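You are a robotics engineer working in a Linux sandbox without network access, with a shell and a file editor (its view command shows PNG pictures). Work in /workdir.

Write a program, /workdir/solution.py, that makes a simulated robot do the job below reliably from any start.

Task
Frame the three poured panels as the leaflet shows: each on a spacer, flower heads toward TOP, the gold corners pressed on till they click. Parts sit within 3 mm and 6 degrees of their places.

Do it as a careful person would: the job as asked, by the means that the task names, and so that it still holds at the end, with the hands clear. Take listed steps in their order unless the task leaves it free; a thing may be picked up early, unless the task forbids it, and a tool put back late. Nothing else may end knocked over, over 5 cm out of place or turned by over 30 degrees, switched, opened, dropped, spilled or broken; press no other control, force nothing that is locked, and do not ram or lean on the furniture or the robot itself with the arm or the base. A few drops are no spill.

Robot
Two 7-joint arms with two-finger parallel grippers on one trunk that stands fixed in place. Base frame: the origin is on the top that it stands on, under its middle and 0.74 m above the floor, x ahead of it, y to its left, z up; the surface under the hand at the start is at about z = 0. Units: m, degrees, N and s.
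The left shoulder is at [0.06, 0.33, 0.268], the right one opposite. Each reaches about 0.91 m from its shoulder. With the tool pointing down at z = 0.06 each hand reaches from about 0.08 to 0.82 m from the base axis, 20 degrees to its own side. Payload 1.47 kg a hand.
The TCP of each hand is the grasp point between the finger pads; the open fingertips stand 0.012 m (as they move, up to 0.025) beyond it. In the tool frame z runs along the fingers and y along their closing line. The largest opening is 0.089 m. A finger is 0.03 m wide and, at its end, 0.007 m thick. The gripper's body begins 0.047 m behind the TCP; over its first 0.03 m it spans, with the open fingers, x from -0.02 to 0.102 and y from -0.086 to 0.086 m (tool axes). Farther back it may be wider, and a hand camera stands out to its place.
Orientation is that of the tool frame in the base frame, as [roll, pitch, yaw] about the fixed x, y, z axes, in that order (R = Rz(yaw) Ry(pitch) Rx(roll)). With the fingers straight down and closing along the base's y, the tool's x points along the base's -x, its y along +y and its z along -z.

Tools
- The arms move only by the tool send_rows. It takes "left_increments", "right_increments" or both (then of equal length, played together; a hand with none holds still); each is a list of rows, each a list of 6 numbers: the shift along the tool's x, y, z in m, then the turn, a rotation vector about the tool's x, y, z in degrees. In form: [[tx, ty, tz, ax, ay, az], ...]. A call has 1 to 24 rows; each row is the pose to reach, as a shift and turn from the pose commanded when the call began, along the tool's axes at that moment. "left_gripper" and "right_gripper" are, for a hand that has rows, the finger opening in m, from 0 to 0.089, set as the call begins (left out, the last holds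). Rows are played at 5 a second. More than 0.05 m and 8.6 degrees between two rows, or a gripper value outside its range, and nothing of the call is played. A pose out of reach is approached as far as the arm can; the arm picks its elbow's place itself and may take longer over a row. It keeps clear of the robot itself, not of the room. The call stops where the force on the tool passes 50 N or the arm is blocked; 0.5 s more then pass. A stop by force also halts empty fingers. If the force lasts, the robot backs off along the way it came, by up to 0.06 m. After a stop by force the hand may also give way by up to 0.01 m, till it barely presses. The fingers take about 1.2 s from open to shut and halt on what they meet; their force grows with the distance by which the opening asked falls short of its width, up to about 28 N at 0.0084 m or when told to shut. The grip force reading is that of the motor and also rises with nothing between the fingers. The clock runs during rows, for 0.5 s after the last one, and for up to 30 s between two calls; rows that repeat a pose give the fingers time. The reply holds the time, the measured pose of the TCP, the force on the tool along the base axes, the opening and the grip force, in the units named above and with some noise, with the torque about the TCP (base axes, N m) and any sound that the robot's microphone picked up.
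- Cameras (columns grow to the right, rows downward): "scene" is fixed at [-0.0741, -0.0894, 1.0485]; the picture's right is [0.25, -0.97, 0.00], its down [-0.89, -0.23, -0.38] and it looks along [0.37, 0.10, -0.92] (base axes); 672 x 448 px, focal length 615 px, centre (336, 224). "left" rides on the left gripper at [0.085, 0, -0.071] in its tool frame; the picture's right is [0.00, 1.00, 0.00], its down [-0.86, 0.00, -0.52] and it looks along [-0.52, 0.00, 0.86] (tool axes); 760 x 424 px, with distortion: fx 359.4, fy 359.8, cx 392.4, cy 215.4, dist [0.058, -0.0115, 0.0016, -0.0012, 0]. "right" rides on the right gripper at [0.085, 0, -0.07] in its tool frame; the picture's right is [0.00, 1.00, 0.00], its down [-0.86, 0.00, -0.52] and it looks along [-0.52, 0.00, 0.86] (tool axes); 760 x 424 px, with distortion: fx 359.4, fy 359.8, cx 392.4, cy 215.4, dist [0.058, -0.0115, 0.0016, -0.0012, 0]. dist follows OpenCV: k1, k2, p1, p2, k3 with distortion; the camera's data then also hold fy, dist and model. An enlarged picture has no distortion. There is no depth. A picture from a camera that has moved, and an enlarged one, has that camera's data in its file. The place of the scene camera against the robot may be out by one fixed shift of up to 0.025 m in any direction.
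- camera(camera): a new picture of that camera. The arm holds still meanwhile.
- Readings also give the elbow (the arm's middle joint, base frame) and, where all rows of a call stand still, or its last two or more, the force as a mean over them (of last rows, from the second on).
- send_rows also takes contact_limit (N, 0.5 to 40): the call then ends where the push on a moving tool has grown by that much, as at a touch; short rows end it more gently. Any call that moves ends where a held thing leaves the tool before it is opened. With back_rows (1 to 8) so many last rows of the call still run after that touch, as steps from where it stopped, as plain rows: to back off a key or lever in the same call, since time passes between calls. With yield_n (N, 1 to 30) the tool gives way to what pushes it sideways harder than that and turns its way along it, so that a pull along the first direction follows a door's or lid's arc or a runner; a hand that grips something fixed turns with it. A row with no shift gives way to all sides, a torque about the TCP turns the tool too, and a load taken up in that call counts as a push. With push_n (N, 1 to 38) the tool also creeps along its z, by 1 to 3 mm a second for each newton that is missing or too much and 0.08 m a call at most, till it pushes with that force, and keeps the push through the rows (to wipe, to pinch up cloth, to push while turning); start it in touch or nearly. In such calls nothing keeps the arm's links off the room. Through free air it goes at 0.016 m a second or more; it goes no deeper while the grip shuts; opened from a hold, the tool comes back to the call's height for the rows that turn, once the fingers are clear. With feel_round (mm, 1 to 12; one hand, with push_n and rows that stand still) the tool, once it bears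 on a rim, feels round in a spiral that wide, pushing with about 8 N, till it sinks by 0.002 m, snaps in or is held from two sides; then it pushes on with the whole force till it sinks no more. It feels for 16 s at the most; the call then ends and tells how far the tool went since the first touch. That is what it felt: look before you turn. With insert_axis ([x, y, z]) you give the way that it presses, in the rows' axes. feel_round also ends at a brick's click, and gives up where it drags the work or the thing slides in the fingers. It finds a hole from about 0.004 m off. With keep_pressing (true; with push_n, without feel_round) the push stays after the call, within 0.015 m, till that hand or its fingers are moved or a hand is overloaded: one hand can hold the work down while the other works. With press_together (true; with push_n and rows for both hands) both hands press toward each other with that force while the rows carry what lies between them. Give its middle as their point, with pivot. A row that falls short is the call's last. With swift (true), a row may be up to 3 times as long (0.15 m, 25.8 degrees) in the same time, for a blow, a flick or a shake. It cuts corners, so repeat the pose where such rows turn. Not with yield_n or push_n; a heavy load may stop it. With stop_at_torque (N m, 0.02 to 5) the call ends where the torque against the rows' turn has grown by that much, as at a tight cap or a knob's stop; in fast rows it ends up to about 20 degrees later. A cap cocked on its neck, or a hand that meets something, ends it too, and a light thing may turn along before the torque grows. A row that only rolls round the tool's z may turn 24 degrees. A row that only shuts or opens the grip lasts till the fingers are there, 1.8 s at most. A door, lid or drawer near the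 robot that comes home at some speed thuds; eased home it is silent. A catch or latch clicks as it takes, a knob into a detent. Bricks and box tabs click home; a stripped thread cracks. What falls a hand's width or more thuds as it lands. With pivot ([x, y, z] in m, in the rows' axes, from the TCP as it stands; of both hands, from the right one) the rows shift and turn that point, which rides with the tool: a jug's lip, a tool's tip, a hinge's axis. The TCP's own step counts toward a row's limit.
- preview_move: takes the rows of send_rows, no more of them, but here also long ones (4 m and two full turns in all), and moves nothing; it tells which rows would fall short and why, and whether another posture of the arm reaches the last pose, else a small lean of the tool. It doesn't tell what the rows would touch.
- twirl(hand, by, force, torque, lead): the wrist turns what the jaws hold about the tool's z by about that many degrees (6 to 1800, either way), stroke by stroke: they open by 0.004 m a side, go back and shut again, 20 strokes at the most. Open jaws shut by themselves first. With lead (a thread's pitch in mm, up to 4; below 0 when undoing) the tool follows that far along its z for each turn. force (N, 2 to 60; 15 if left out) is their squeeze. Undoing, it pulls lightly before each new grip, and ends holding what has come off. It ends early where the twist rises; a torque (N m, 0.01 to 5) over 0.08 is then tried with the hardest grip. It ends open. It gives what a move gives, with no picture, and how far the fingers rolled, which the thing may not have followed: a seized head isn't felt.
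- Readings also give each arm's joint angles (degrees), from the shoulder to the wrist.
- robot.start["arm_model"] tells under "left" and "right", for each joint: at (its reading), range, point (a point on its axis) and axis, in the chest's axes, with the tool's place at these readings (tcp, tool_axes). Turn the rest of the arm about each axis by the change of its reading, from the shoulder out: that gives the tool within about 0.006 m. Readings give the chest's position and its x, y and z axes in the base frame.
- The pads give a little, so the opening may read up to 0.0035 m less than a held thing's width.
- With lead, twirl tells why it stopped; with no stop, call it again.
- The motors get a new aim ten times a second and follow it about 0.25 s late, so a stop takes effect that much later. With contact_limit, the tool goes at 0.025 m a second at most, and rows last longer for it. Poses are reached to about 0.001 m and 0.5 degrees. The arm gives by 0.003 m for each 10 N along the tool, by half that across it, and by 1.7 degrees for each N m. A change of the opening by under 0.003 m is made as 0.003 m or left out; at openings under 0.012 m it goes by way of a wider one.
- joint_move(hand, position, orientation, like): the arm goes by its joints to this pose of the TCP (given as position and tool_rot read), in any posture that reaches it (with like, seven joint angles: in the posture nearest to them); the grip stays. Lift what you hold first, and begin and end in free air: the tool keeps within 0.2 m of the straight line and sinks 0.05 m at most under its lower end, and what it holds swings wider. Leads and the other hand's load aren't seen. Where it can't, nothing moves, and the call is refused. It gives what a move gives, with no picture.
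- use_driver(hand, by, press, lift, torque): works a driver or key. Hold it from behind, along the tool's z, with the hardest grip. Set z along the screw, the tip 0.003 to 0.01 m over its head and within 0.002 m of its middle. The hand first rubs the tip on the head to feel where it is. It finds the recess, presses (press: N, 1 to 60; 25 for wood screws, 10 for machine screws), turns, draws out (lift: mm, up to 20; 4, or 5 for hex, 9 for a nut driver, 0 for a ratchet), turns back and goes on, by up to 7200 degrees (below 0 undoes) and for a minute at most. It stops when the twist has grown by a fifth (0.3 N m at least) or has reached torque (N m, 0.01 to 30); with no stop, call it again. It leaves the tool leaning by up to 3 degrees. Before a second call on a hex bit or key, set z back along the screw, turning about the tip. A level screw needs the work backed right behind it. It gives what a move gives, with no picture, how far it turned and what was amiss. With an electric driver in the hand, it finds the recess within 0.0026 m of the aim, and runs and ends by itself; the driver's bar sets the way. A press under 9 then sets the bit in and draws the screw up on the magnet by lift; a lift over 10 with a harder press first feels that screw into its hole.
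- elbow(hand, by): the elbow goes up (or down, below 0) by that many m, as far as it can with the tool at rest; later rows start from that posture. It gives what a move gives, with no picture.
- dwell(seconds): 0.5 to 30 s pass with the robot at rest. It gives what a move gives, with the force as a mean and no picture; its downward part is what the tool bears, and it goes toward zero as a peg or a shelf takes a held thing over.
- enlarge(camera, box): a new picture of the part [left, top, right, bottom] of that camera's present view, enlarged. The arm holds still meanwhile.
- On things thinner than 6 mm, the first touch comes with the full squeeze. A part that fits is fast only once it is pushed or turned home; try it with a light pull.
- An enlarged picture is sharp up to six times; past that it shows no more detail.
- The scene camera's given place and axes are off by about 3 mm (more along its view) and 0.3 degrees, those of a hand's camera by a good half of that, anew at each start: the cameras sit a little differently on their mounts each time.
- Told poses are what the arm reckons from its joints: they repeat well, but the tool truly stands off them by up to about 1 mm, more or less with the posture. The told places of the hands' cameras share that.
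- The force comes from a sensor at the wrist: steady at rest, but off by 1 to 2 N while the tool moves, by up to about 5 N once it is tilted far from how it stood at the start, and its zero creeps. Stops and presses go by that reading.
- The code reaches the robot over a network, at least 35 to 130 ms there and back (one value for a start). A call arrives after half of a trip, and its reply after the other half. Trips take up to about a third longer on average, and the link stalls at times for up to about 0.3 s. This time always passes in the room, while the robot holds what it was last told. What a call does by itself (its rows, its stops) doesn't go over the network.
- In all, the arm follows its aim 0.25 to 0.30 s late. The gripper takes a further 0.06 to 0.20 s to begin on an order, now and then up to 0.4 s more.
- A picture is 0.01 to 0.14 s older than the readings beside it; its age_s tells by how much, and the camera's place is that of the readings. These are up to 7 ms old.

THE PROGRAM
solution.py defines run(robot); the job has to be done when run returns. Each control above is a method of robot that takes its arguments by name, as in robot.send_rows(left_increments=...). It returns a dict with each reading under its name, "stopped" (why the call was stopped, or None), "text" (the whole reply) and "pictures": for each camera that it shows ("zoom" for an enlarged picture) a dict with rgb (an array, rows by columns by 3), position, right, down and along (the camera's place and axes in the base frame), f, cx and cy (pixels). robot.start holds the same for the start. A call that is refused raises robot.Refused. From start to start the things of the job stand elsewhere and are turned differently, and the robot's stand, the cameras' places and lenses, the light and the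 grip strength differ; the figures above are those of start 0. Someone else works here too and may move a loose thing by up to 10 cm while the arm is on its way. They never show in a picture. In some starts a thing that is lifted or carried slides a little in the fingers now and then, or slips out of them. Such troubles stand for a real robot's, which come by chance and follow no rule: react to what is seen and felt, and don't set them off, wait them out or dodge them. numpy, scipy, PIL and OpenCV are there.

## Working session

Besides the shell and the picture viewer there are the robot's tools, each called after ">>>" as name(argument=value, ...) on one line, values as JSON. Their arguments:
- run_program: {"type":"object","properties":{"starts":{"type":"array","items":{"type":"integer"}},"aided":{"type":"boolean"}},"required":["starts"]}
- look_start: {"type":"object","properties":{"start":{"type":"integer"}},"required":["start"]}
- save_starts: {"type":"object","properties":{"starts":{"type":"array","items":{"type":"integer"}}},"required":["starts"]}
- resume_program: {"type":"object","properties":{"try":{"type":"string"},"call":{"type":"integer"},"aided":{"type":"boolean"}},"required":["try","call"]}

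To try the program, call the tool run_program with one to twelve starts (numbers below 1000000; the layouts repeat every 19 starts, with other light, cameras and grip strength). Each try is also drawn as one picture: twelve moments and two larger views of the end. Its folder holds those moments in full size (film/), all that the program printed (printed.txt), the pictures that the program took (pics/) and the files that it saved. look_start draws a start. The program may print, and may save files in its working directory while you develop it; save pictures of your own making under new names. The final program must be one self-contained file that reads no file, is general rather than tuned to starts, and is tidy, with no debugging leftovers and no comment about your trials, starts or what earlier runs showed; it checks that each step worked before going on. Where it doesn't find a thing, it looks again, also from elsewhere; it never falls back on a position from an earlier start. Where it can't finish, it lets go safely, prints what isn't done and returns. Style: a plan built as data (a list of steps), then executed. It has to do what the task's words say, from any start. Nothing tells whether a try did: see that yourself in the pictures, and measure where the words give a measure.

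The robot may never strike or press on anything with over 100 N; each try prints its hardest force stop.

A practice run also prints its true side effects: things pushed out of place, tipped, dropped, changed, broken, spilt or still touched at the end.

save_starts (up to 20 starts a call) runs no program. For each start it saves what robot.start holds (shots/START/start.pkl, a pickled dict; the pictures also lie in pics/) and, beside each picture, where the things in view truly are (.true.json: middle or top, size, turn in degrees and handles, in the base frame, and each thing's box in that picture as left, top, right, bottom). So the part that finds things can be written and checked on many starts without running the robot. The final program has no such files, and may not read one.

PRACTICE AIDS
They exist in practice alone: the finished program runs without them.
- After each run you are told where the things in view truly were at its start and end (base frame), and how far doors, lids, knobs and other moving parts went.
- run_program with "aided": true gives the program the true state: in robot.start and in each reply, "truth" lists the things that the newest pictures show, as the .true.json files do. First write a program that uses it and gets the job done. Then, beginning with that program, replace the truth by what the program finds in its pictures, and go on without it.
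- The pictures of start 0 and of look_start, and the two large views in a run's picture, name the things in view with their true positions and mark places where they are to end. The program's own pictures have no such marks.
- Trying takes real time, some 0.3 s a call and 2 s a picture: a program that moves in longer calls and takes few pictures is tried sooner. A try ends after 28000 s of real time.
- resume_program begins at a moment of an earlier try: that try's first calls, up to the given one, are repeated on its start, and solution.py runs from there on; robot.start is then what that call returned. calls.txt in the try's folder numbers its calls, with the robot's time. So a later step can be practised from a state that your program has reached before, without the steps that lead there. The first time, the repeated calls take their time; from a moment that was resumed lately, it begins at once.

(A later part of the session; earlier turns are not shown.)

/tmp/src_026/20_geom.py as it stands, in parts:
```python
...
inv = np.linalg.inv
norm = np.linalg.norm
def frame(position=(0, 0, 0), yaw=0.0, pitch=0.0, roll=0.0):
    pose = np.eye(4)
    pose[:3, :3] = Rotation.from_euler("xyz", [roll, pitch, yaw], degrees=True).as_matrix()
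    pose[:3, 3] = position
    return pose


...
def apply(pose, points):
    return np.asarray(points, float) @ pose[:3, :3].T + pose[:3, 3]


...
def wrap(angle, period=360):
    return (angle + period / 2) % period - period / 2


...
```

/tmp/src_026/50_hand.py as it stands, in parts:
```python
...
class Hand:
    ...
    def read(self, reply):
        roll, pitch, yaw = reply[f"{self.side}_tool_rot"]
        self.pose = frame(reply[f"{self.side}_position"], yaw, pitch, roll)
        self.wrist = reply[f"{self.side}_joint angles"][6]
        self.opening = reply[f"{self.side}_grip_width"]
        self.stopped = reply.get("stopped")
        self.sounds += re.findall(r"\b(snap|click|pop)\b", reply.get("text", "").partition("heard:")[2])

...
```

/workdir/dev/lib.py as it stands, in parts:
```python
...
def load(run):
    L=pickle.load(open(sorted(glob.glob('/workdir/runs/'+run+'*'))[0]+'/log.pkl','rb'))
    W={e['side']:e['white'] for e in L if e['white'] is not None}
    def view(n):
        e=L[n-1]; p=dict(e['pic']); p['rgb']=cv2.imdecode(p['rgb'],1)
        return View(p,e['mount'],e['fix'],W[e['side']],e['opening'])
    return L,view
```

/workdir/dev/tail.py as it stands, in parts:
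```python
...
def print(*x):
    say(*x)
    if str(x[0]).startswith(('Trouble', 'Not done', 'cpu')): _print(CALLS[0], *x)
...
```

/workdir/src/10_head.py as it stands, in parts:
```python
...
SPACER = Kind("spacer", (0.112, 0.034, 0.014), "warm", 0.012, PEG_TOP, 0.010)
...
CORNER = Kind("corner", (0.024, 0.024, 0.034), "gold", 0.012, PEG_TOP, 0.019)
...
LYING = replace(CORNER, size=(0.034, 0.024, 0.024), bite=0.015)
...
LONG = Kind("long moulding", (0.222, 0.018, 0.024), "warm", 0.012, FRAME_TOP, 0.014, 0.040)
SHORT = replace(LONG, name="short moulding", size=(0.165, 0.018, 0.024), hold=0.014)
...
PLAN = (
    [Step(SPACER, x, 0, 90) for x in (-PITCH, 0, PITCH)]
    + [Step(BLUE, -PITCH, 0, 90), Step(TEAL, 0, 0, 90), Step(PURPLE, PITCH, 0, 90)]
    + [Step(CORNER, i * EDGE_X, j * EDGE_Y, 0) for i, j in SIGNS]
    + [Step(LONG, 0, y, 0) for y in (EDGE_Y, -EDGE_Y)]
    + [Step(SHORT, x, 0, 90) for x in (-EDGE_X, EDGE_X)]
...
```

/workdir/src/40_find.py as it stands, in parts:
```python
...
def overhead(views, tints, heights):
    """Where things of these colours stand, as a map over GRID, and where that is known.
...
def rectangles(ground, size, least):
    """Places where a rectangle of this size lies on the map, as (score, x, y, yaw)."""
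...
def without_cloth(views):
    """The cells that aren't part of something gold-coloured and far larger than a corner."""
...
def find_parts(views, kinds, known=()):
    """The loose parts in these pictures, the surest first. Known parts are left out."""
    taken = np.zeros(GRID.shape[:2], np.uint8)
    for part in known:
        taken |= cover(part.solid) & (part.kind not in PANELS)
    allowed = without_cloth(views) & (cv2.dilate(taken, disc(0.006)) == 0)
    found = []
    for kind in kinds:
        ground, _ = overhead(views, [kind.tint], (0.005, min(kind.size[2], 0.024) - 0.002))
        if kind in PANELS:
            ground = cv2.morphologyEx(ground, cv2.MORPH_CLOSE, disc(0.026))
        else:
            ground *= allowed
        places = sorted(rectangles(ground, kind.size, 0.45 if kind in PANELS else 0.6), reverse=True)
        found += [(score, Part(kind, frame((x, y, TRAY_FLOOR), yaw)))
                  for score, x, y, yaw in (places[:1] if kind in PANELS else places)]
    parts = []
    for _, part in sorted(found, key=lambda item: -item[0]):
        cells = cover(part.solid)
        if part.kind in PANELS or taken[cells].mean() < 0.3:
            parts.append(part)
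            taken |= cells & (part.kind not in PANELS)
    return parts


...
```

View /workdir/view/a.png

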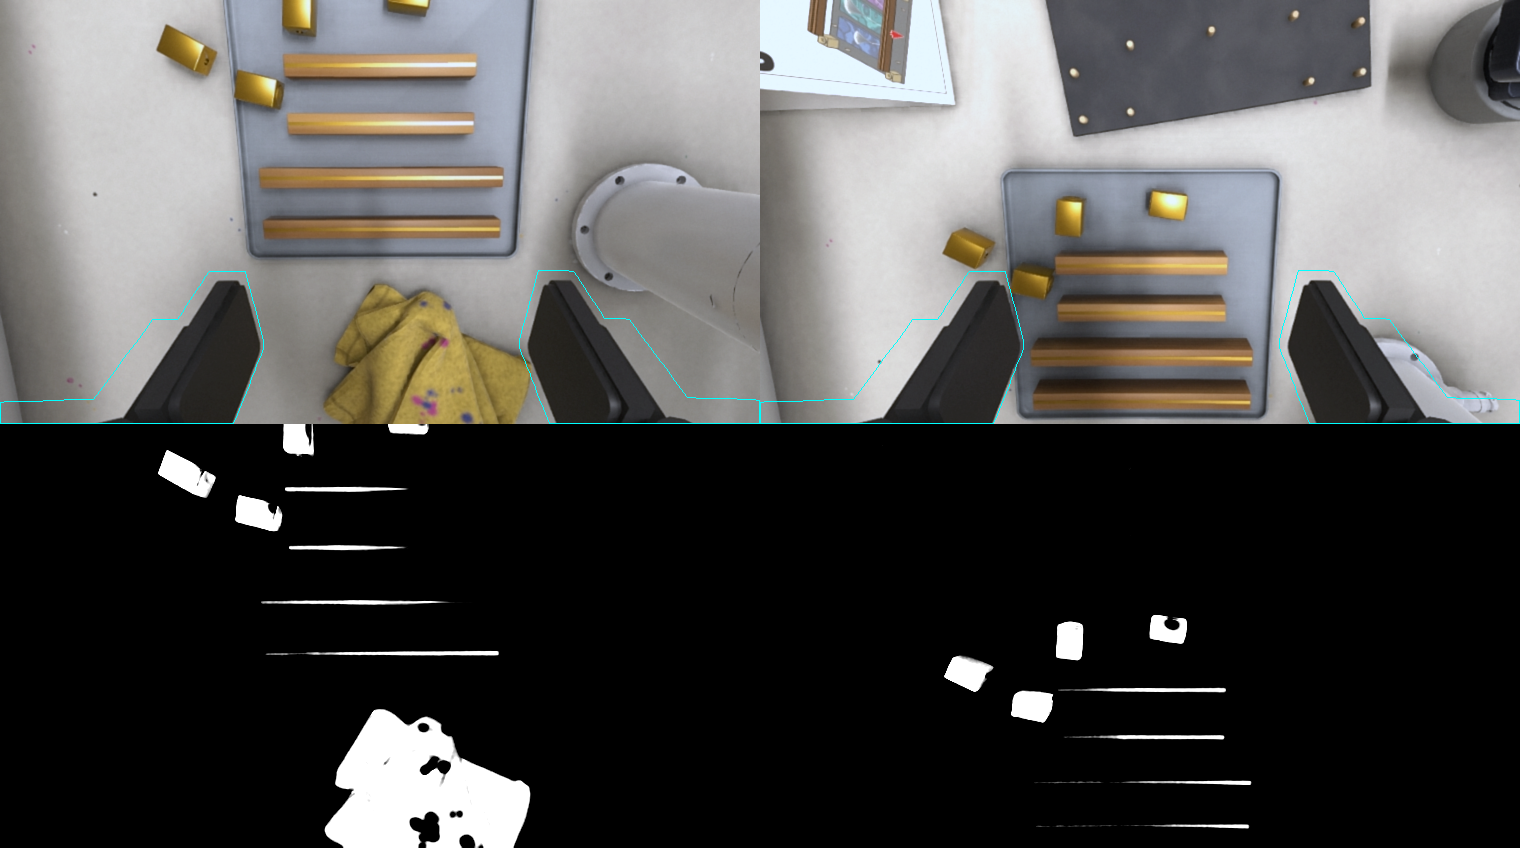

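```bash
cd /workdir; python3 - <<'E'
exec(open('/workdir/dev/lib.py').read())
import os
def note(*a): pass
S={}
for d in sorted(glob.glob('/workdir/runs/019_*')+glob.glob('/workdir/runs/020_*')):
    L,view=load(os.path.basename(d))
    V=[view(n) for n in range(1,8)]
    T={tuple(t['centre']):t['name'] for e in L[:7] for t in e['truth'] or [] if 'size' in t}
    ok=without_cloth(V)
    for kinds in ((CORNER,LYING),(SPACER,),(LONG,),(SHORT,)):
        g,_=overhead(V,[kinds[0].tint],(0.005,min(kinds[0].size[2],0.024)-0.002))
        R=[r for k in kinds for r in rectangles(g*ok,k.size,0.3)]
        P=[c for c,n in T.items() if kinds[0].name in n]
        S.setdefault(kinds[0].name,([],[]))
        for c in P: S[kinds[0].name][0].append(max([r[0] for r in R if norm(np.array(r[1:3])-c[:2])<0.015],default=0))
        A=[c for c,n in T.items() if any(w in n for w in ('corner','spacer','moulding')) and 'tray' not in n]
        S[kinds[0].name][1].extend([(round(float(r[0]),2),round(r[1],2),round(r[2],2)) for r in R if min(norm(np.array(r[1:3])-c[:2]) for c in (P if kinds[0] is CORNER else A))>(0.025 if kinds[0] is CORNER else 0.07)])
for k,(a,b) in S.items(): print(k,len(a),np.sort(a)[:8],[tuple(map(float,x)) for x in sorted(b,reverse=True)[:4]])
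E
```

```text
corner 80 [0.6  0.7  0.7  0.7  0.71 0.72 0.73 0.76] []
spacer 60 [0.83 0.83 0.83 0.84 0.84 0.84 0.85 0.87] [(0.41, 0.43, 0.68), (0.41, 0.43, 0.67), (0.41, 0.11, -0.59), (0.41, 0.1, -0.59)]
long moulding 40 [0.73 0.74 0.8  0.82 0.83 0.83 0.87 0.88] [(0.46, 0.5, -0.59), (0.46, 0.5, -0.59), (0.46, 0.5, -0.6), (0.46, 0.49, -0.59)]
short moulding 40 [0.76 0.77 0.79 0.8  0.8  0.8  0.81 0.82] [(0.61, 0.12, -0.6), (0.6, 0.13, -0.6), (0.6, 0.13, -0.6), (0.6, 0.13, -0.6)]
```

```bash
cd /workdir; python3 - <<'E'
f='src/40_find.py'; s=open(f).read()
a='''        places = sorted(rectangles(ground, kind.size, 0.45 if kind in PANELS else 0.6), reverse=True)
'''
assert a in s
s=s.replace(a,'''        least = 0.6 if kind.tint == "warm" else 0.45  # glare takes a share of what is glossy
        places = sorted(rectangles(ground, kind.size, least), reverse=True)
''')
open(f,'w').write(s)
E
cat > dev/final.py <<'E'
# final.py RUN : true errors of all parts, from the newest truth in the log
exec(open('/workdir/dev/lib.py').read())
for d in sorted(glob.glob('/workdir/runs/'+sys.argv[1]+'*')):
    L=pickle.load(open(d+'/log.pkl','rb')); best=None
    for e in L:
        T=[t for t in e['truth'] or [] if 'size' in t and 'tray' not in t['name'] and 'leaflet' not in t['name']]
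        if any('board' in t['name'] for t in T) and (best is None or sum(t['centre'][2]>.022 for t in T)>=min(10,sum(t['centre'][2]>.022 for t in best))): best=T
    b=[t for t in best if 'board' in t['name']][0]; B=frame(b['centre'],b['yaw']); out=[]
    for t in best:
        if t is b: continue
        p=apply(inv(B),t['centre'])[:2]; S=[s for s in PLAN if all(w in t['name'] for w in s.kind.name.split())]
        s=min(S,key=lambda s:norm(p-(s.x,s.y)))
        sym=s.kind.symmetry; yaw=wrap(t['yaw']-b['yaw']-(0 if s.kind in PANELS else s.yaw),sym)
        out.append((norm(p-(s.x,s.y))*1000,abs(yaw),abs(t['foot_top_z'][0]-s.kind.seat)*1000,t['tilt']))
    print(d[-12:],len(out),np.max(out,0))
E
python3 dev/final.py 020; dev/build.sh dev/tail.py
```

```text
/020_start39 14 [ 1.33 90.    0.    0.  ]
/020_start40 14 [ 2.13 90.    0.    0.  ]
/020_start43 13 [ 1.67 90.    0.    0.  ]
/020_start44 14 [ 1.53 90.    0.    0.  ]
/020_start45 14 [162.61  90.     8.    90.  ]
/020_start46 14 [ 1.41 90.    0.    0.  ]
/020_start48 14 [398.87  90.    16.    90.  ]
/020_start49 14 [ 2.24 90.    0.    0.  ]
/020_start50 14 [ 2.11 90.    0.    0.  ]
/020_start54 14 [ 1.58 90.    0.    0.  ]
/020_start55 14 [ 1.76 90.    0.    0.  ]
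/020_start56 14 [ 1.58 90.    0.    0.  ]
```

>>> run_program(starts=[57,60,61,66,70,71,72,67,64,69,74,75], aided=true)

```text
start 57: the program ran to its end; ended at 1242 s after 804 calls; force stops 0; side effects: none; picture: runs/028_start57/film.png
truly, at the start (base frame, m): backing board middle [0.256, 0.023, 0.012], turned -22.0 degrees; spacer block middle [0.234, -0.212, 0.011], turned -90.0 degrees; blue canvas panel middle [0.388, -0.382, 0.012], turned -90.0 degrees; spacer block middle [0.234, -0.297, 0.011], turned -90.0 degrees; teal canvas panel middle [0.387, -0.212, 0.012], turned -90.0 degrees; spacer block middle [0.235, -0.382, 0.011], turned -90.0 degrees; purple canvas panel middle [0.387, -0.297, 0.012], turned -90.0 degrees; long moulding middle [0.312, 0.425, 0.016], turned -180.0 degrees; long moulding middle [0.312, 0.377, 0.016], turned -180.0 degrees; short moulding middle [0.312, 0.329, 0.016], turned -180.0 degrees; short moulding middle [0.312, 0.281, 0.016], turned -180.0 degrees; corner block middle [0.336, 0.208, 0.016], turned 166.0 degrees; corner block middle [0.293, 0.219, 0.016], turned -93.0 degrees; corner block middle [0.466, 0.23, 0.012], turned -179.0 degrees; corner block middle [0.424, 0.211, 0.016], turned 162.0 degrees; panel tray middle [0.319, -0.297, 0.006], turned -90.0 degrees
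truly, at the end (base frame, m): backing board middle [0.251, 0.027, 0.012], turned -20.0 degrees; blue canvas panel middle [0.185, 0.053, 0.028], turned -21.0 degrees; teal canvas panel middle [0.25, 0.028, 0.028], turned -20.0 degrees; purple canvas panel middle [0.317, 0.004, 0.028], turned -21.0 degrees; long moulding middle [0.218, -0.061, 0.024], turned 160.0 degrees; long moulding middle [0.284, 0.117, 0.024], turned 160.0 degrees; short moulding middle [0.367, -0.015, 0.024], turned 69.0 degrees; short moulding middle [0.135, 0.071, 0.024], turned -110.0 degrees; corner block middle [0.168, 0.16, 0.029], turned -21.0 degrees; corner block middle [0.334, -0.105, 0.029], turned 159.0 degrees; corner block middle [0.4, 0.074, 0.029], turned 160.0 degrees; yellow t-shirt middle [0.265, 0.605, 0.022], its own corners (two of the hem, then the upper outer ends) [[0.315, 0.629, 0.003], [0.261, 0.599, 0.002], [0.232, 0.667, 0.001], [0.309, 0.49, 0.001]], the middle of its top edge [0.219, 0.57, 0.002], 22% lying open; moulding tray middle [0.312, 0.325, 0.006], turned -90.0 degrees; panel tray middle [0.319, -0.297, 0.006], turned -90.0 degrees
804 cpu 21 calls 804 pics 70

start 60: the program ran to its end; ended at 1115 s after 734 calls; force stops 0; side effects: none; picture: runs/028_start60/film.png
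truly, at the start (base frame, m): backing board middle [0.332, -0.002, 0.012], turned -9.0 degrees; spacer block middle [0.244, -0.206, 0.011], turned -93.0 degrees; blue canvas panel middle [0.387, -0.384, 0.012], turned -93.0 degrees; spacer block middle [0.238, -0.267, 0.011], turned -94.0 degrees; teal canvas panel middle [0.397, -0.215, 0.012], turned -93.0 degrees; spacer block middle [0.234, -0.376, 0.011], turned -93.0 degrees; purple canvas panel middle [0.392, -0.3, 0.012], turned -93.0 degrees; long moulding middle [0.322, 0.398, 0.016], turned 179.0 degrees; long moulding middle [0.321, 0.35, 0.016], turned 179.0 degrees; short moulding middle [0.32, 0.302, 0.016], turned 179.0 degrees; short moulding middle [0.319, 0.254, 0.016], turned 179.0 degrees; corner block middle [0.22, 0.193, 0.016], turned -170.0 degrees; corner block middle [0.305, 0.2, 0.016], turned 115.0 degrees; corner block middle [0.347, 0.201, 0.021], turned -91.0 degrees; corner block middle [0.407, 0.199, 0.021], turned -91.0 degrees; panel tray middle [0.324, -0.296, 0.006], turned -93.0 degrees
truly, at the end (base frame, m): backing board middle [0.332, 0.001, 0.012], turned -9.0 degrees; blue canvas panel middle [0.262, 0.013, 0.028], turned -9.0 degrees; teal canvas panel middle [0.331, 0.002, 0.028], turned -9.0 degrees; purple canvas panel middle [0.401, -0.01, 0.028], turned -9.0 degrees; long moulding middle [0.316, -0.093, 0.024], turned -9.0 degrees; long moulding middle [0.346, 0.095, 0.024], turned 171.0 degrees; short moulding middle [0.21, 0.021, 0.024], turned 81.0 degrees; short moulding middle [0.454, -0.018, 0.024], turned 81.0 degrees; corner block middle [0.469, 0.075, 0.029], turned 81.0 degrees; corner block middle [0.439, -0.112, 0.029], turned 170.0 degrees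; corner block middle [0.225, 0.115, 0.029], turned -99.0 degrees; yellow t-shirt middle [0.265, 0.605, 0.022], its own corners (two of the hem, then the upper outer ends) [[0.315, 0.629, 0.003], [0.261, 0.599, 0.002], [0.232, 0.667, 0.001], [0.309, 0.49, 0.001]], the middle of its top edge [0.219, 0.57, 0.002], 22% lying open; moulding tray middle [0.32, 0.298, 0.006], turned -91.0 degrees; panel tray middle [0.324, -0.296, 0.006], turned -93.0 degrees
536 Trouble: the long moulding slipped out of the fingers.
734 cpu 22 calls 734 pics 73

start 61: the program ran to its end; ended at 1187 s after 773 calls; force stops 0; side effects: none; picture: runs/028_start61/film.png
truly, at the start (base frame, m): backing board middle [0.293, 0.018, 0.012], turned 83.0 degrees; spacer block middle [0.234, -0.211, 0.011], turned -90.0 degrees; blue canvas panel middle [0.387, -0.381, 0.012], turned -90.0 degrees; spacer block middle [0.235, -0.259, 0.011], turned 91.0 degrees; teal canvas panel middle [0.387, -0.211, 0.012], turned -90.0 degrees; spacer block middle [0.234, -0.381, 0.011], turned -90.0 degrees; purple canvas panel middle [0.387, -0.296, 0.012], turned -90.0 degrees; long moulding middle [0.312, 0.425, 0.016], turned -180.0 degrees; long moulding middle [0.312, 0.377, 0.016], turned -180.0 degrees; short moulding middle [0.312, 0.329, 0.016], turned -180.0 degrees; short moulding middle [0.312, 0.281, 0.016], turned -180.0 degrees; corner block middle [0.222, 0.228, 0.021], turned -90.0 degrees; corner block middle [0.282, 0.228, 0.021], turned -90.0 degrees; corner block middle [0.485, 0.319, 0.012], turned 108.0 degrees; corner block middle [0.422, 0.274, 0.016], turned -3.0 degrees; triptych leaflet middle [0.593, 0.022, 0.133], turned -92.0 degrees
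truly, at the end (base frame, m): backing board middle [0.294, 0.021, 0.012], turned 83.0 degrees; blue canvas panel middle [0.285, -0.05, 0.028], turned 83.0 degrees; teal canvas panel middle [0.294, 0.02, 0.028], turned 83.0 degrees; purple canvas panel middle [0.301, 0.09, 0.028], turned 83.0 degrees; long moulding middle [0.388, 0.01, 0.024], turned -97.0 degrees; long moulding middle [0.2, 0.032, 0.024], turned 83.0 degrees; short moulding middle [0.309, 0.144, 0.024], turned 173.0 degrees; short moulding middle [0.278, -0.102, 0.024], turned 173.0 degrees; corner block middle [0.185, -0.091, 0.029], turned -97.0 degrees; corner block middle [0.373, -0.113, 0.029], turned 173.0 degrees; corner block middle [0.403, 0.132, 0.029], turned 173.0 degrees; yellow t-shirt middle [0.265, 0.605, 0.022], its own corners (two of the hem, then the upper outer ends) [[0.315, 0.629, 0.003], [0.261, 0.599, 0.002], [0.232, 0.667, 0.001], [0.309, 0.49, 0.001]], the middle of its top edge [0.219, 0.57, 0.002], 22% lying open; moulding tray middle [0.312, 0.325, 0.006], turned -90.0 degrees; panel tray middle [0.319, -0.296, 0.006], turned -90.0 degrees
453 Trouble: the fingers missed the corner.
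773 cpu 24 calls 773 pics 73

start 66: the program ran to its end; ended at 1410 s after 878 calls; force stops 1, the hardest at 52 N; side effects: none; picture: runs/028_start66/film.png
truly, at the start (base frame, m): backing board middle [0.307, 0.067, 0.012], turned -88.0 degrees; spacer block middle [0.232, -0.16, 0.011], turned -90.0 degrees; blue canvas panel middle [0.385, -0.33, 0.012], turned -90.0 degrees; spacer block middle [0.232, -0.245, 0.011], turned -90.0 degrees; teal canvas panel middle [0.385, -0.16, 0.012], turned -90.0 degrees; spacer block middle [0.232, -0.33, 0.011], turned -90.0 degrees; purple canvas panel middle [0.385, -0.245, 0.012], turned -90.0 degrees; long moulding middle [0.312, 0.475, 0.016], turned -180.0 degrees; long moulding middle [0.312, 0.427, 0.016], turned -180.0 degrees; short moulding middle [0.312, 0.379, 0.016], turned 180.0 degrees; short moulding middle [0.312, 0.331, 0.016], turned 180.0 degrees; corner block middle [0.465, 0.311, 0.012], turned 90.0 degrees; corner block middle [0.423, 0.287, 0.016], turned 88.0 degrees; triptych leaflet middle [0.592, 0.039, 0.133], turned -92.0 degrees; moulding tray middle [0.312, 0.375, 0.006], turned -90.0 degrees; panel tray middle [0.317, -0.245, 0.006], turned -90.0 degrees
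truly, at the end (base frame, m): backing board middle [0.308, 0.07, 0.012], turned -88.0 degrees; blue canvas panel middle [0.305, 0.141, 0.028], turned -89.0 degrees; teal canvas panel middle [0.309, 0.071, 0.028], turned -88.0 degrees; purple canvas panel middle [0.311, 0.0, 0.028], turned -88.0 degrees; long moulding middle [0.213, 0.067, 0.024], turned 92.0 degrees; long moulding middle [0.403, 0.073, 0.024], turned -88.0 degrees; short moulding middle [0.305, 0.194, 0.024], turned -178.0 degrees; short moulding middle [0.312, -0.054, 0.024], turned -178.0 degrees; corner block middle [0.406, -0.051, 0.029], turned 92.0 degrees; corner block middle [0.216, -0.056, 0.029], turned 2.0 degrees; corner block middle [0.4, 0.196, 0.029], turned 1.0 degrees; yellow t-shirt middle [0.265, 0.655, 0.022], its own corners (two of the hem, then the upper outer ends) [[0.316, 0.678, 0.003], [0.261, 0.649, 0.002], [0.233, 0.717, 0.001], [0.309, 0.54, 0.001]], the middle of its top edge [0.22, 0.62, 0.002], 22% lying open; moulding tray middle [0.312, 0.375, 0.006], turned -90.0 degrees; panel tray middle [0.317, -0.245, 0.006], turned -90.0 degrees
89 Trouble: the fingers can't get round the spacer.
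878 cpu 28 calls 878 pics 79

start 70: the program ran to its end; ended at 1385 s after 886 calls; force stops 0; side effects: none; picture: runs/028_start70/film.png
truly, at the start (base frame, m): backing board middle [0.263, 0.008, 0.012], turned 90.0 degrees; spacer block middle [0.232, -0.21, 0.011], turned -90.0 degrees; blue canvas panel middle [0.385, -0.38, 0.012], turned -90.0 degrees; spacer block middle [0.232, -0.295, 0.011], turned -90.0 degrees; teal canvas panel middle [0.385, -0.21, 0.012], turned -90.0 degrees; spacer block middle [0.232, -0.38, 0.011], turned -90.0 degrees; purple canvas panel middle [0.385, -0.295, 0.012], turned -90.0 degrees; long moulding middle [0.312, 0.425, 0.016], turned -180.0 degrees; long moulding middle [0.312, 0.377, 0.016], turned -180.0 degrees; short moulding middle [0.312, 0.329, 0.016], turned -180.0 degrees; short moulding middle [0.312, 0.281, 0.016], turned -180.0 degrees; corner block middle [0.222, 0.228, 0.021], turned -90.0 degrees; corner block middle [0.282, 0.228, 0.021], turned -90.0 degrees; corner block middle [0.322, 0.234, 0.016], turned 82.0 degrees; corner block middle [0.402, 0.228, 0.021], turned -90.0 degrees; triptych leaflet middle [0.599, 0.015, 0.133], turned -90.0 degrees
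truly, at the end (base frame, m): backing board middle [0.261, 0.007, 0.012], turned 90.0 degrees; blue canvas panel middle [0.26, -0.063, 0.028], turned 90.0 degrees; teal canvas panel middle [0.261, 0.006, 0.028], turned 90.0 degrees; purple canvas panel middle [0.26, 0.077, 0.028], turned 90.0 degrees; long moulding middle [0.356, 0.006, 0.024], turned -90.0 degrees; long moulding middle [0.166, 0.007, 0.024], turned -90.0 degrees; short moulding middle [0.26, 0.13, 0.024], turned 180.0 degrees; short moulding middle [0.26, -0.117, 0.024], turned 180.0 degrees; corner block middle [0.356, 0.13, 0.029], turned -90.0 degrees; corner block middle [0.165, -0.116, 0.029], turned -180.0 degrees; corner block middle [0.166, 0.131, 0.029], turned -180.0 degrees; corner block middle [0.355, -0.117, 0.029], turned -180.0 degrees; yellow t-shirt middle [0.265, 0.605, 0.022], its own corners (two of the hem, then the upper outer ends) [[0.315, 0.629, 0.003], [0.261, 0.599, 0.002], [0.232, 0.667, 0.001], [0.309, 0.49, 0.001]], the middle of its top edge [0.219, 0.57, 0.002], 22% lying open; moulding tray middle [0.312, 0.325, 0.006], turned -90.0 degrees; panel tray middle [0.317, -0.295, 0.006], turned -90.0 degrees
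298 Trouble: the corner slipped out of the fingers.
553 Trouble: the long moulding slipped out of the fingers.
764 Trouble: the short moulding doesn't sit in its place.
886 cpu 29 calls 886 pics 93

start 71: the program ran to its end; ended at 1254 s after 831 calls; force stops 0; side effects: none; picture: runs/028_start71/film.png
truly, at the start (base frame, m): backing board middle [0.269, 0.023, 0.012], turned -79.0 degrees; blue canvas panel middle [0.396, -0.382, 0.012], turned -88.0 degrees; teal canvas panel middle [0.38, -0.216, 0.012], turned -88.0 degrees; spacer block middle [0.232, -0.39, 0.011], turned -88.0 degrees; purple canvas panel middle [0.383, -0.301, 0.012], turned -88.0 degrees; long moulding middle [0.312, 0.425, 0.016], turned -180.0 degrees; long moulding middle [0.312, 0.377, 0.016], turned -180.0 degrees; short moulding middle [0.312, 0.329, 0.016], turned -180.0 degrees; short moulding middle [0.312, 0.281, 0.016], turned -180.0 degrees; corner block middle [0.37, 0.215, 0.016], turned -15.0 degrees; corner block middle [0.471, 0.196, 0.012], turned -61.0 degrees; corner block middle [0.425, 0.3, 0.016], turned -121.0 degrees; corner block middle [0.487, 0.31, 0.012], turned 178.0 degrees; triptych leaflet middle [0.599, 0.015, 0.133], turned -90.0 degrees; panel tray middle [0.315, -0.303, 0.006], turned -88.0 degrees; moulding tray middle [0.312, 0.325, 0.006], turned -90.0 degrees
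truly, at the end (base frame, m): backing board middle [0.274, 0.028, 0.012], turned -80.0 degrees; blue canvas panel middle [0.263, 0.097, 0.028], turned -80.0 degrees; teal canvas panel middle [0.275, 0.028, 0.028], turned -81.0 degrees; purple canvas panel middle [0.287, -0.042, 0.028], turned -80.0 degrees; long moulding middle [0.181, 0.012, 0.024], turned 100.0 degrees; long moulding middle [0.368, 0.044, 0.024], turned 100.0 degrees; short moulding middle [0.295, -0.094, 0.024], turned -170.0 degrees; short moulding middle [0.253, 0.15, 0.024], turned -170.0 degrees; corner block middle [0.201, -0.11, 0.029], turned 10.0 degrees; corner block middle [0.346, 0.166, 0.029], turned 10.0 degrees; corner block middle [0.389, -0.078, 0.029], turned -80.0 degrees; yellow t-shirt middle [0.265, 0.605, 0.022], its own corners (two of the hem, then the upper outer ends) [[0.316, 0.628, 0.003], [0.261, 0.599, 0.002], [0.233, 0.667, 0.001], [0.309, 0.49, 0.001]], the middle of its top edge [0.22, 0.57, 0.002], 22% lying open; moulding tray middle [0.312, 0.325, 0.006], turned -90.0 degrees; panel tray middle [0.315, -0.303, 0.006], turned -88.0 degrees
831 cpu 22 calls 831 pics 71

start 72: the program ran to its end; ended at 1441 s after 907 calls; force stops 0; side effects: none; picture: runs/028_start72/film.png
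truly, at the start (base frame, m): backing board middle [0.323, -0.026, 0.012], turned -1.0 degrees; spacer block middle [0.237, -0.213, 0.011], turned -93.0 degrees; blue canvas panel middle [0.382, -0.39, 0.012], turned -93.0 degrees; spacer block middle [0.233, -0.298, 0.011], turned -93.0 degrees; teal canvas panel middle [0.389, -0.22, 0.012], turned -93.0 degrees; spacer block middle [0.229, -0.383, 0.011], turned -93.0 degrees; purple canvas panel middle [0.386, -0.305, 0.012], turned -93.0 degrees; long moulding middle [0.312, 0.425, 0.016], turned 180.0 degrees; long moulding middle [0.312, 0.377, 0.016], turned 180.0 degrees; short moulding middle [0.312, 0.329, 0.016], turned 180.0 degrees; short moulding middle [0.312, 0.281, 0.016], turned -180.0 degrees; corner block middle [0.485, 0.311, 0.012], turned -143.0 degrees; corner block middle [0.423, 0.304, 0.016], turned 86.0 degrees; corner block middle [0.304, 0.221, 0.016], turned -131.0 degrees; corner block middle [0.351, 0.213, 0.016], turned -25.0 degrees; triptych leaflet middle [0.594, 0.016, 0.133], turned -89.0 degrees
truly, at the end (base frame, m): backing board middle [0.324, -0.021, 0.012], turned -1.0 degrees; blue canvas panel middle [0.254, -0.02, 0.028], turned -1.0 degrees; teal canvas panel middle [0.323, -0.02, 0.028], turned -1.0 degrees; purple canvas panel middle [0.395, -0.022, 0.028], turned -1.0 degrees; long moulding middle [0.323, -0.116, 0.024], turned 0.0 degrees; long moulding middle [0.324, 0.074, 0.024], turned 179.0 degrees; short moulding middle [0.448, -0.022, 0.024], turned 89.0 degrees; short moulding middle [0.201, -0.019, 0.024], turned 90.0 degrees; corner block middle [0.448, 0.072, 0.029], turned 179.0 degrees; corner block middle [0.446, -0.118, 0.029], turned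 179.0 degrees; corner block middle [0.201, 0.075, 0.029], turned -1.0 degrees; corner block middle [0.199, -0.115, 0.029], turned -1.0 degrees; yellow t-shirt middle [0.265, 0.605, 0.022], its own corners (two of the hem, then the upper outer ends) [[0.316, 0.628, 0.003], [0.261, 0.599, 0.002], [0.233, 0.667, 0.001], [0.309, 0.49, 0.001]], the middle of its top edge [0.22, 0.57, 0.002], 22% lying open; moulding tray middle [0.312, 0.325, 0.006], turned -90.0 degrees; panel tray middle [0.318, -0.302, 0.006], turned -93.0 degrees
90 Trouble: the spacer slipped out of the fingers.
192 Trouble: the spacer slipped out of the fingers.
907 cpu 32 calls 907 pics 90

start 67: the program ran to its end; ended at 1309 s after 806 calls; force stops 0; side effects: none; picture: runs/028_start67/film.png
truly, at the start (base frame, m): backing board middle [0.304, -0.076, 0.012], turned -83.0 degrees; spacer block middle [0.197, -0.31, 0.011], turned -92.0 degrees; blue canvas panel middle [0.343, -0.487, 0.012], turned -92.0 degrees; spacer block middle [0.194, -0.395, 0.011], turned -92.0 degrees; teal canvas panel middle [0.35, -0.317, 0.012], turned -92.0 degrees; spacer block middle [0.203, -0.471, 0.011], turned 114.0 degrees; purple canvas panel middle [0.347, -0.402, 0.012], turned -92.0 degrees; long moulding middle [0.312, 0.325, 0.016], turned -180.0 degrees; long moulding middle [0.312, 0.277, 0.016], turned -180.0 degrees; short moulding middle [0.312, 0.229, 0.016], turned -180.0 degrees; short moulding middle [0.312, 0.181, 0.016], turned -180.0 degrees; corner block middle [0.477, 0.171, 0.012], turned 44.0 degrees; corner block middle [0.486, 0.1, 0.012], turned -100.0 degrees; corner block middle [0.425, 0.235, 0.016], turned 15.0 degrees; triptych leaflet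 middle [0.582, -0.2, 0.133], turned -88.0 degrees; moulding tray middle [0.312, 0.225, 0.006], turned -90.0 degrees
truly, at the end (base frame, m): backing board middle [0.303, -0.077, 0.012], turned -83.0 degrees; blue canvas panel middle [0.294, -0.007, 0.028], turned -84.0 degrees; teal canvas panel middle [0.302, -0.076, 0.028], turned -83.0 degrees; purple canvas panel middle [0.312, -0.146, 0.028], turned -83.0 degrees; long moulding middle [0.397, -0.066, 0.024], turned -83.0 degrees; long moulding middle [0.208, -0.087, 0.024], turned 97.0 degrees; short moulding middle [0.288, 0.046, 0.024], turned -173.0 degrees; short moulding middle [0.317, -0.199, 0.024], turned -173.0 degrees; corner block middle [0.194, 0.035, 0.029], turned -173.0 degrees; corner block middle [0.223, -0.21, 0.029], turned -83.0 degrees; corner block middle [0.412, -0.188, 0.029], turned 97.0 degrees; corner block middle [0.383, 0.057, 0.029], turned 97.0 degrees; yellow t-shirt middle [0.265, 0.505, 0.022], its own corners (two of the hem, then the upper outer ends) [[0.315, 0.529, 0.003], [0.261, 0.499, 0.002], [0.232, 0.567, 0.001], [0.309, 0.39, 0.001]], the middle of its top edge [0.219, 0.47, 0.002], 22% lying open; panel tray middle [0.279, -0.399, 0.006], turned -92.0 degrees
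806 cpu 21 calls 806 pics 71

start 64: the program ran to its end; ended at 1433 s after 908 calls; force stops 0; side effects: none; picture: runs/028_start64/film.png
truly, at the start (base frame, m): backing board middle [0.299, 0.032, 0.012], turned -90.0 degrees; spacer block middle [0.217, -0.216, 0.011], turned -88.0 degrees; blue canvas panel middle [0.375, -0.382, 0.012], turned -88.0 degrees; spacer block middle [0.219, -0.301, 0.011], turned -88.0 degrees; teal canvas panel middle [0.37, -0.212, 0.012], turned -88.0 degrees; spacer block middle [0.234, -0.377, 0.011], turned -54.0 degrees; purple canvas panel middle [0.372, -0.297, 0.012], turned -88.0 degrees; long moulding middle [0.312, 0.425, 0.016], turned -180.0 degrees; long moulding middle [0.312, 0.377, 0.016], turned -180.0 degrees; short moulding middle [0.312, 0.329, 0.016], turned -180.0 degrees; short moulding middle [0.312, 0.281, 0.016], turned -180.0 degrees; corner block middle [0.471, 0.217, 0.012], turned 166.0 degrees; corner block middle [0.272, 0.244, 0.016], turned 163.0 degrees; corner block middle [0.342, 0.228, 0.021], turned -90.0 degrees; corner block middle [0.2, 0.246, 0.016], turned 58.0 degrees; panel tray middle [0.304, -0.298, 0.006], turned -88.0 degrees
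truly, at the end (base frame, m): backing board middle [0.297, 0.032, 0.012], turned -89.0 degrees; blue canvas panel middle [0.295, 0.102, 0.028], turned -89.0 degrees; teal canvas panel middle [0.298, 0.034, 0.028], turned -89.0 degrees; purple canvas panel middle [0.299, -0.037, 0.028], turned -89.0 degrees; long moulding middle [0.202, 0.031, 0.024], turned 91.0 degrees; long moulding middle [0.392, 0.033, 0.024], turned -89.0 degrees; short moulding middle [0.298, -0.091, 0.024], turned -179.0 degrees; short moulding middle [0.295, 0.155, 0.024], turned -179.0 degrees; corner block middle [0.393, -0.09, 0.029], turned -90.0 degrees; corner block middle [0.39, 0.157, 0.029], turned 1.0 degrees; corner block middle [0.2, 0.155, 0.029], turned -180.0 degrees; corner block middle [0.203, -0.092, 0.029], turned 1.0 degrees; yellow t-shirt middle [0.265, 0.605, 0.022], its own corners (two of the hem, then the upper outer ends) [[0.315, 0.629, 0.003], [0.261, 0.599, 0.002], [0.232, 0.667, 0.001], [0.309, 0.49, 0.001]], the middle of its top edge [0.219, 0.57, 0.002], 22% lying open; moulding tray middle [0.312, 0.325, 0.006], turned -90.0 degrees; panel tray middle [0.304, -0.298, 0.006], turned -88.0 degrees
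163 Trouble: the spacer slipped out of the fingers.
225 Trouble: the fingers missed the spacer.
908 cpu 30 calls 908 pics 86

start 69: the program ran to its end; ended at 1179 s after 756 calls; force stops 0; side effects: none; picture: runs/028_start69/film.png
truly, at the start (base frame, m): backing board middle [0.206, -0.094, 0.012], turned -86.0 degrees; spacer block middle [0.224, -0.321, 0.011], turned -90.0 degrees; blue canvas panel middle [0.376, -0.492, 0.012], turned -90.0 degrees; spacer block middle [0.224, -0.406, 0.011], turned -90.0 degrees; teal canvas panel middle [0.377, -0.322, 0.012], turned -90.0 degrees; spacer block middle [0.223, -0.491, 0.011], turned -90.0 degrees; purple canvas panel middle [0.377, -0.407, 0.012], turned -90.0 degrees; long moulding middle [0.312, 0.325, 0.016], turned -180.0 degrees; long moulding middle [0.312, 0.277, 0.016], turned -180.0 degrees; short moulding middle [0.312, 0.229, 0.016], turned -180.0 degrees; short moulding middle [0.312, 0.181, 0.016], turned -180.0 degrees; corner block middle [0.481, 0.242, 0.012], turned -12.0 degrees; corner block middle [0.332, 0.142, 0.016], turned -25.0 degrees; corner block middle [0.242, 0.117, 0.016], turned 75.0 degrees; corner block middle [0.402, 0.128, 0.021], turned -90.0 degrees; panel tray middle [0.309, -0.407, 0.006], turned -90.0 degrees
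truly, at the end (base frame, m): backing board middle [0.207, -0.094, 0.012], turned -86.0 degrees; blue canvas panel middle [0.201, -0.023, 0.028], turned -86.0 degrees; teal canvas panel middle [0.208, -0.093, 0.028], turned -86.0 degrees; purple canvas panel middle [0.212, -0.165, 0.028], turned -86.0 degrees; long moulding middle [0.301, -0.087, 0.024], turned -86.0 degrees; long moulding middle [0.112, -0.1, 0.024], turned 94.0 degrees; short moulding middle [0.198, 0.03, 0.024], turned -176.0 degrees; short moulding middle [0.216, -0.217, 0.024], turned -176.0 degrees; corner block middle [0.31, -0.21, 0.029], turned -86.0 degrees; corner block middle [0.121, -0.224, 0.029], turned -86.0 degrees; corner block middle [0.293, 0.036, 0.029], turned -176.0 degrees; corner block middle [0.103, 0.022, 0.029], turned -85.0 degrees; yellow t-shirt middle [0.265, 0.505, 0.022], its own corners (two of the hem, then the upper outer ends) [[0.315, 0.529, 0.003], [0.261, 0.499, 0.002], [0.232, 0.567, 0.001], [0.309, 0.39, 0.001]], the middle of its top edge [0.219, 0.47, 0.002], 22% lying open; panel tray middle [0.309, -0.407, 0.006], turned -90.0 degrees
756 cpu 21 calls 756 pics 67

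start 74: the program ran to its end; ended at 1225 s after 784 calls; force stops 0; side effects: none; picture: runs/028_start74/film.png
truly, at the start (base frame, m): backing board middle [0.309, -0.272, 0.012], turned -92.0 degrees; spacer block middle [0.211, -0.498, 0.011], turned -99.0 degrees; blue canvas panel middle [0.335, -0.69, 0.012], turned -99.0 degrees; spacer block middle [0.197, -0.582, 0.011], turned -99.0 degrees; teal canvas panel middle [0.362, -0.522, 0.012], turned -99.0 degrees; spacer block middle [0.184, -0.666, 0.011], turned -99.0 degrees; purple canvas panel middle [0.348, -0.606, 0.012], turned -99.0 degrees; long moulding middle [0.312, 0.125, 0.016], turned -180.0 degrees; long moulding middle [0.312, 0.077, 0.016], turned -180.0 degrees; short moulding middle [0.312, 0.029, 0.016], turned -180.0 degrees; short moulding middle [0.312, -0.019, 0.016], turned -180.0 degrees; corner block middle [0.289, -0.075, 0.016], turned -99.0 degrees; corner block middle [0.37, -0.09, 0.016], turned -7.0 degrees; corner block middle [0.464, -0.085, 0.012], turned -40.0 degrees; corner block middle [0.48, -0.008, 0.012], turned 174.0 degrees; moulding tray middle [0.312, 0.025, 0.006], turned -90.0 degrees
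truly, at the end (base frame, m): backing board middle [0.308, -0.273, 0.012], turned -92.0 degrees; blue canvas panel middle [0.31, -0.203, 0.028], turned -92.0 degrees; teal canvas panel middle [0.309, -0.272, 0.028], turned -92.0 degrees; purple canvas panel middle [0.306, -0.343, 0.028], turned -91.0 degrees; long moulding middle [0.213, -0.271, 0.024], turned -91.0 degrees; long moulding middle [0.403, -0.276, 0.024], turned 88.0 degrees; short moulding middle [0.304, -0.396, 0.024], turned 178.0 degrees; short moulding middle [0.311, -0.149, 0.024], turned 178.0 degrees; corner block middle [0.217, -0.147, 0.029], turned -2.0 degrees; corner block middle [0.407, -0.153, 0.029], turned 88.0 degrees; corner block middle [0.209, -0.394, 0.029], turned -2.0 degrees; panel tray middle [0.281, -0.595, 0.006], turned -99.0 degrees; triptych leaflet middle [0.576, -0.346, 0.133], turned -91.0 degrees
172 Trouble: the blue panel slipped out of the fingers.
784 cpu 25 calls 784 pics 79

start 75: the program ran to its end; ended at 1038 s after 704 calls; force stops 0; side effects: none; picture: runs/028_start75/film.png
truly, at the start (base frame, m): backing board middle [0.299, -0.271, 0.012], turned 9.0 degrees; spacer block middle [0.207, -0.487, 0.011], turned -103.0 degrees; blue canvas panel middle [0.317, -0.688, 0.012], turned -103.0 degrees; spacer block middle [0.188, -0.57, 0.011], turned -103.0 degrees; teal canvas panel middle [0.356, -0.522, 0.012], turned -103.0 degrees; spacer block middle [0.181, -0.616, 0.011], turned -103.0 degrees; purple canvas panel middle [0.336, -0.605, 0.012], turned -103.0 degrees; long moulding middle [0.327, 0.123, 0.016], turned 177.0 degrees; long moulding middle [0.324, 0.075, 0.016], turned 177.0 degrees; short moulding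 middle [0.322, 0.027, 0.016], turned 177.0 degrees; short moulding middle [0.319, -0.021, 0.016], turned 177.0 degrees; corner block middle [0.202, -0.041, 0.016], turned 74.0 degrees; corner block middle [0.286, -0.072, 0.021], turned -93.0 degrees; corner block middle [0.434, 0.015, 0.016], turned 80.0 degrees; corner block middle [0.389, -0.079, 0.016], turned -179.0 degrees; moulding tray middle [0.322, 0.023, 0.006], turned -93.0 degrees
truly, at the end (base frame, m): backing board middle [0.3, -0.275, 0.012], turned 9.0 degrees; blue canvas panel middle [0.231, -0.287, 0.028], turned 8.0 degrees; teal canvas panel middle [0.3, -0.275, 0.028], turned 9.0 degrees; purple canvas panel middle [0.371, -0.262, 0.028], turned 10.0 degrees; long moulding middle [0.316, -0.369, 0.024], turned 9.0 degrees; long moulding middle [0.284, -0.181, 0.024], turned 9.0 degrees; short moulding middle [0.179, -0.295, 0.024], turned 99.0 degrees; short moulding middle [0.319, -0.021, 0.016], turned 177.0 degrees; corner block middle [0.163, -0.202, 0.029], turned -171.0 degrees; corner block middle [0.194, -0.389, 0.029], turned -81.0 degrees; corner block middle [0.407, -0.161, 0.029], turned 100.0 degrees; corner block middle [0.438, -0.348, 0.029], turned -171.0 degrees; panel tray middle [0.27, -0.589, 0.006], turned -103.0 degrees; moulding tray middle [0.322, 0.023, 0.006], turned -93.0 degrees; triptych leaflet middle [0.586, -0.2, 0.133], turned -92.0 degrees
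654 Trouble: the left arm can't get out of the way.
659 Trouble: the left arm can't get out of the way.
664 Trouble: the left arm can't get out of the way.
669 Trouble: the left arm can't get out of the way.
674 Trouble: the left arm can't get out of the way.
679 Trouble: the left arm can't get out of the way.
684 Trouble: the left arm can't get out of the way.
689 Trouble: the left arm can't get out of the way.
694 Trouble: the left arm can't get out of the way.
699 Trouble: the left arm can't get out of the way.
704 Not done: the short moulding at (-0.1235, 0) on the board.
704 Not done: the short moulding at (0.1235, 0) on the board.
704 cpu 20 calls 704 pics 62
```

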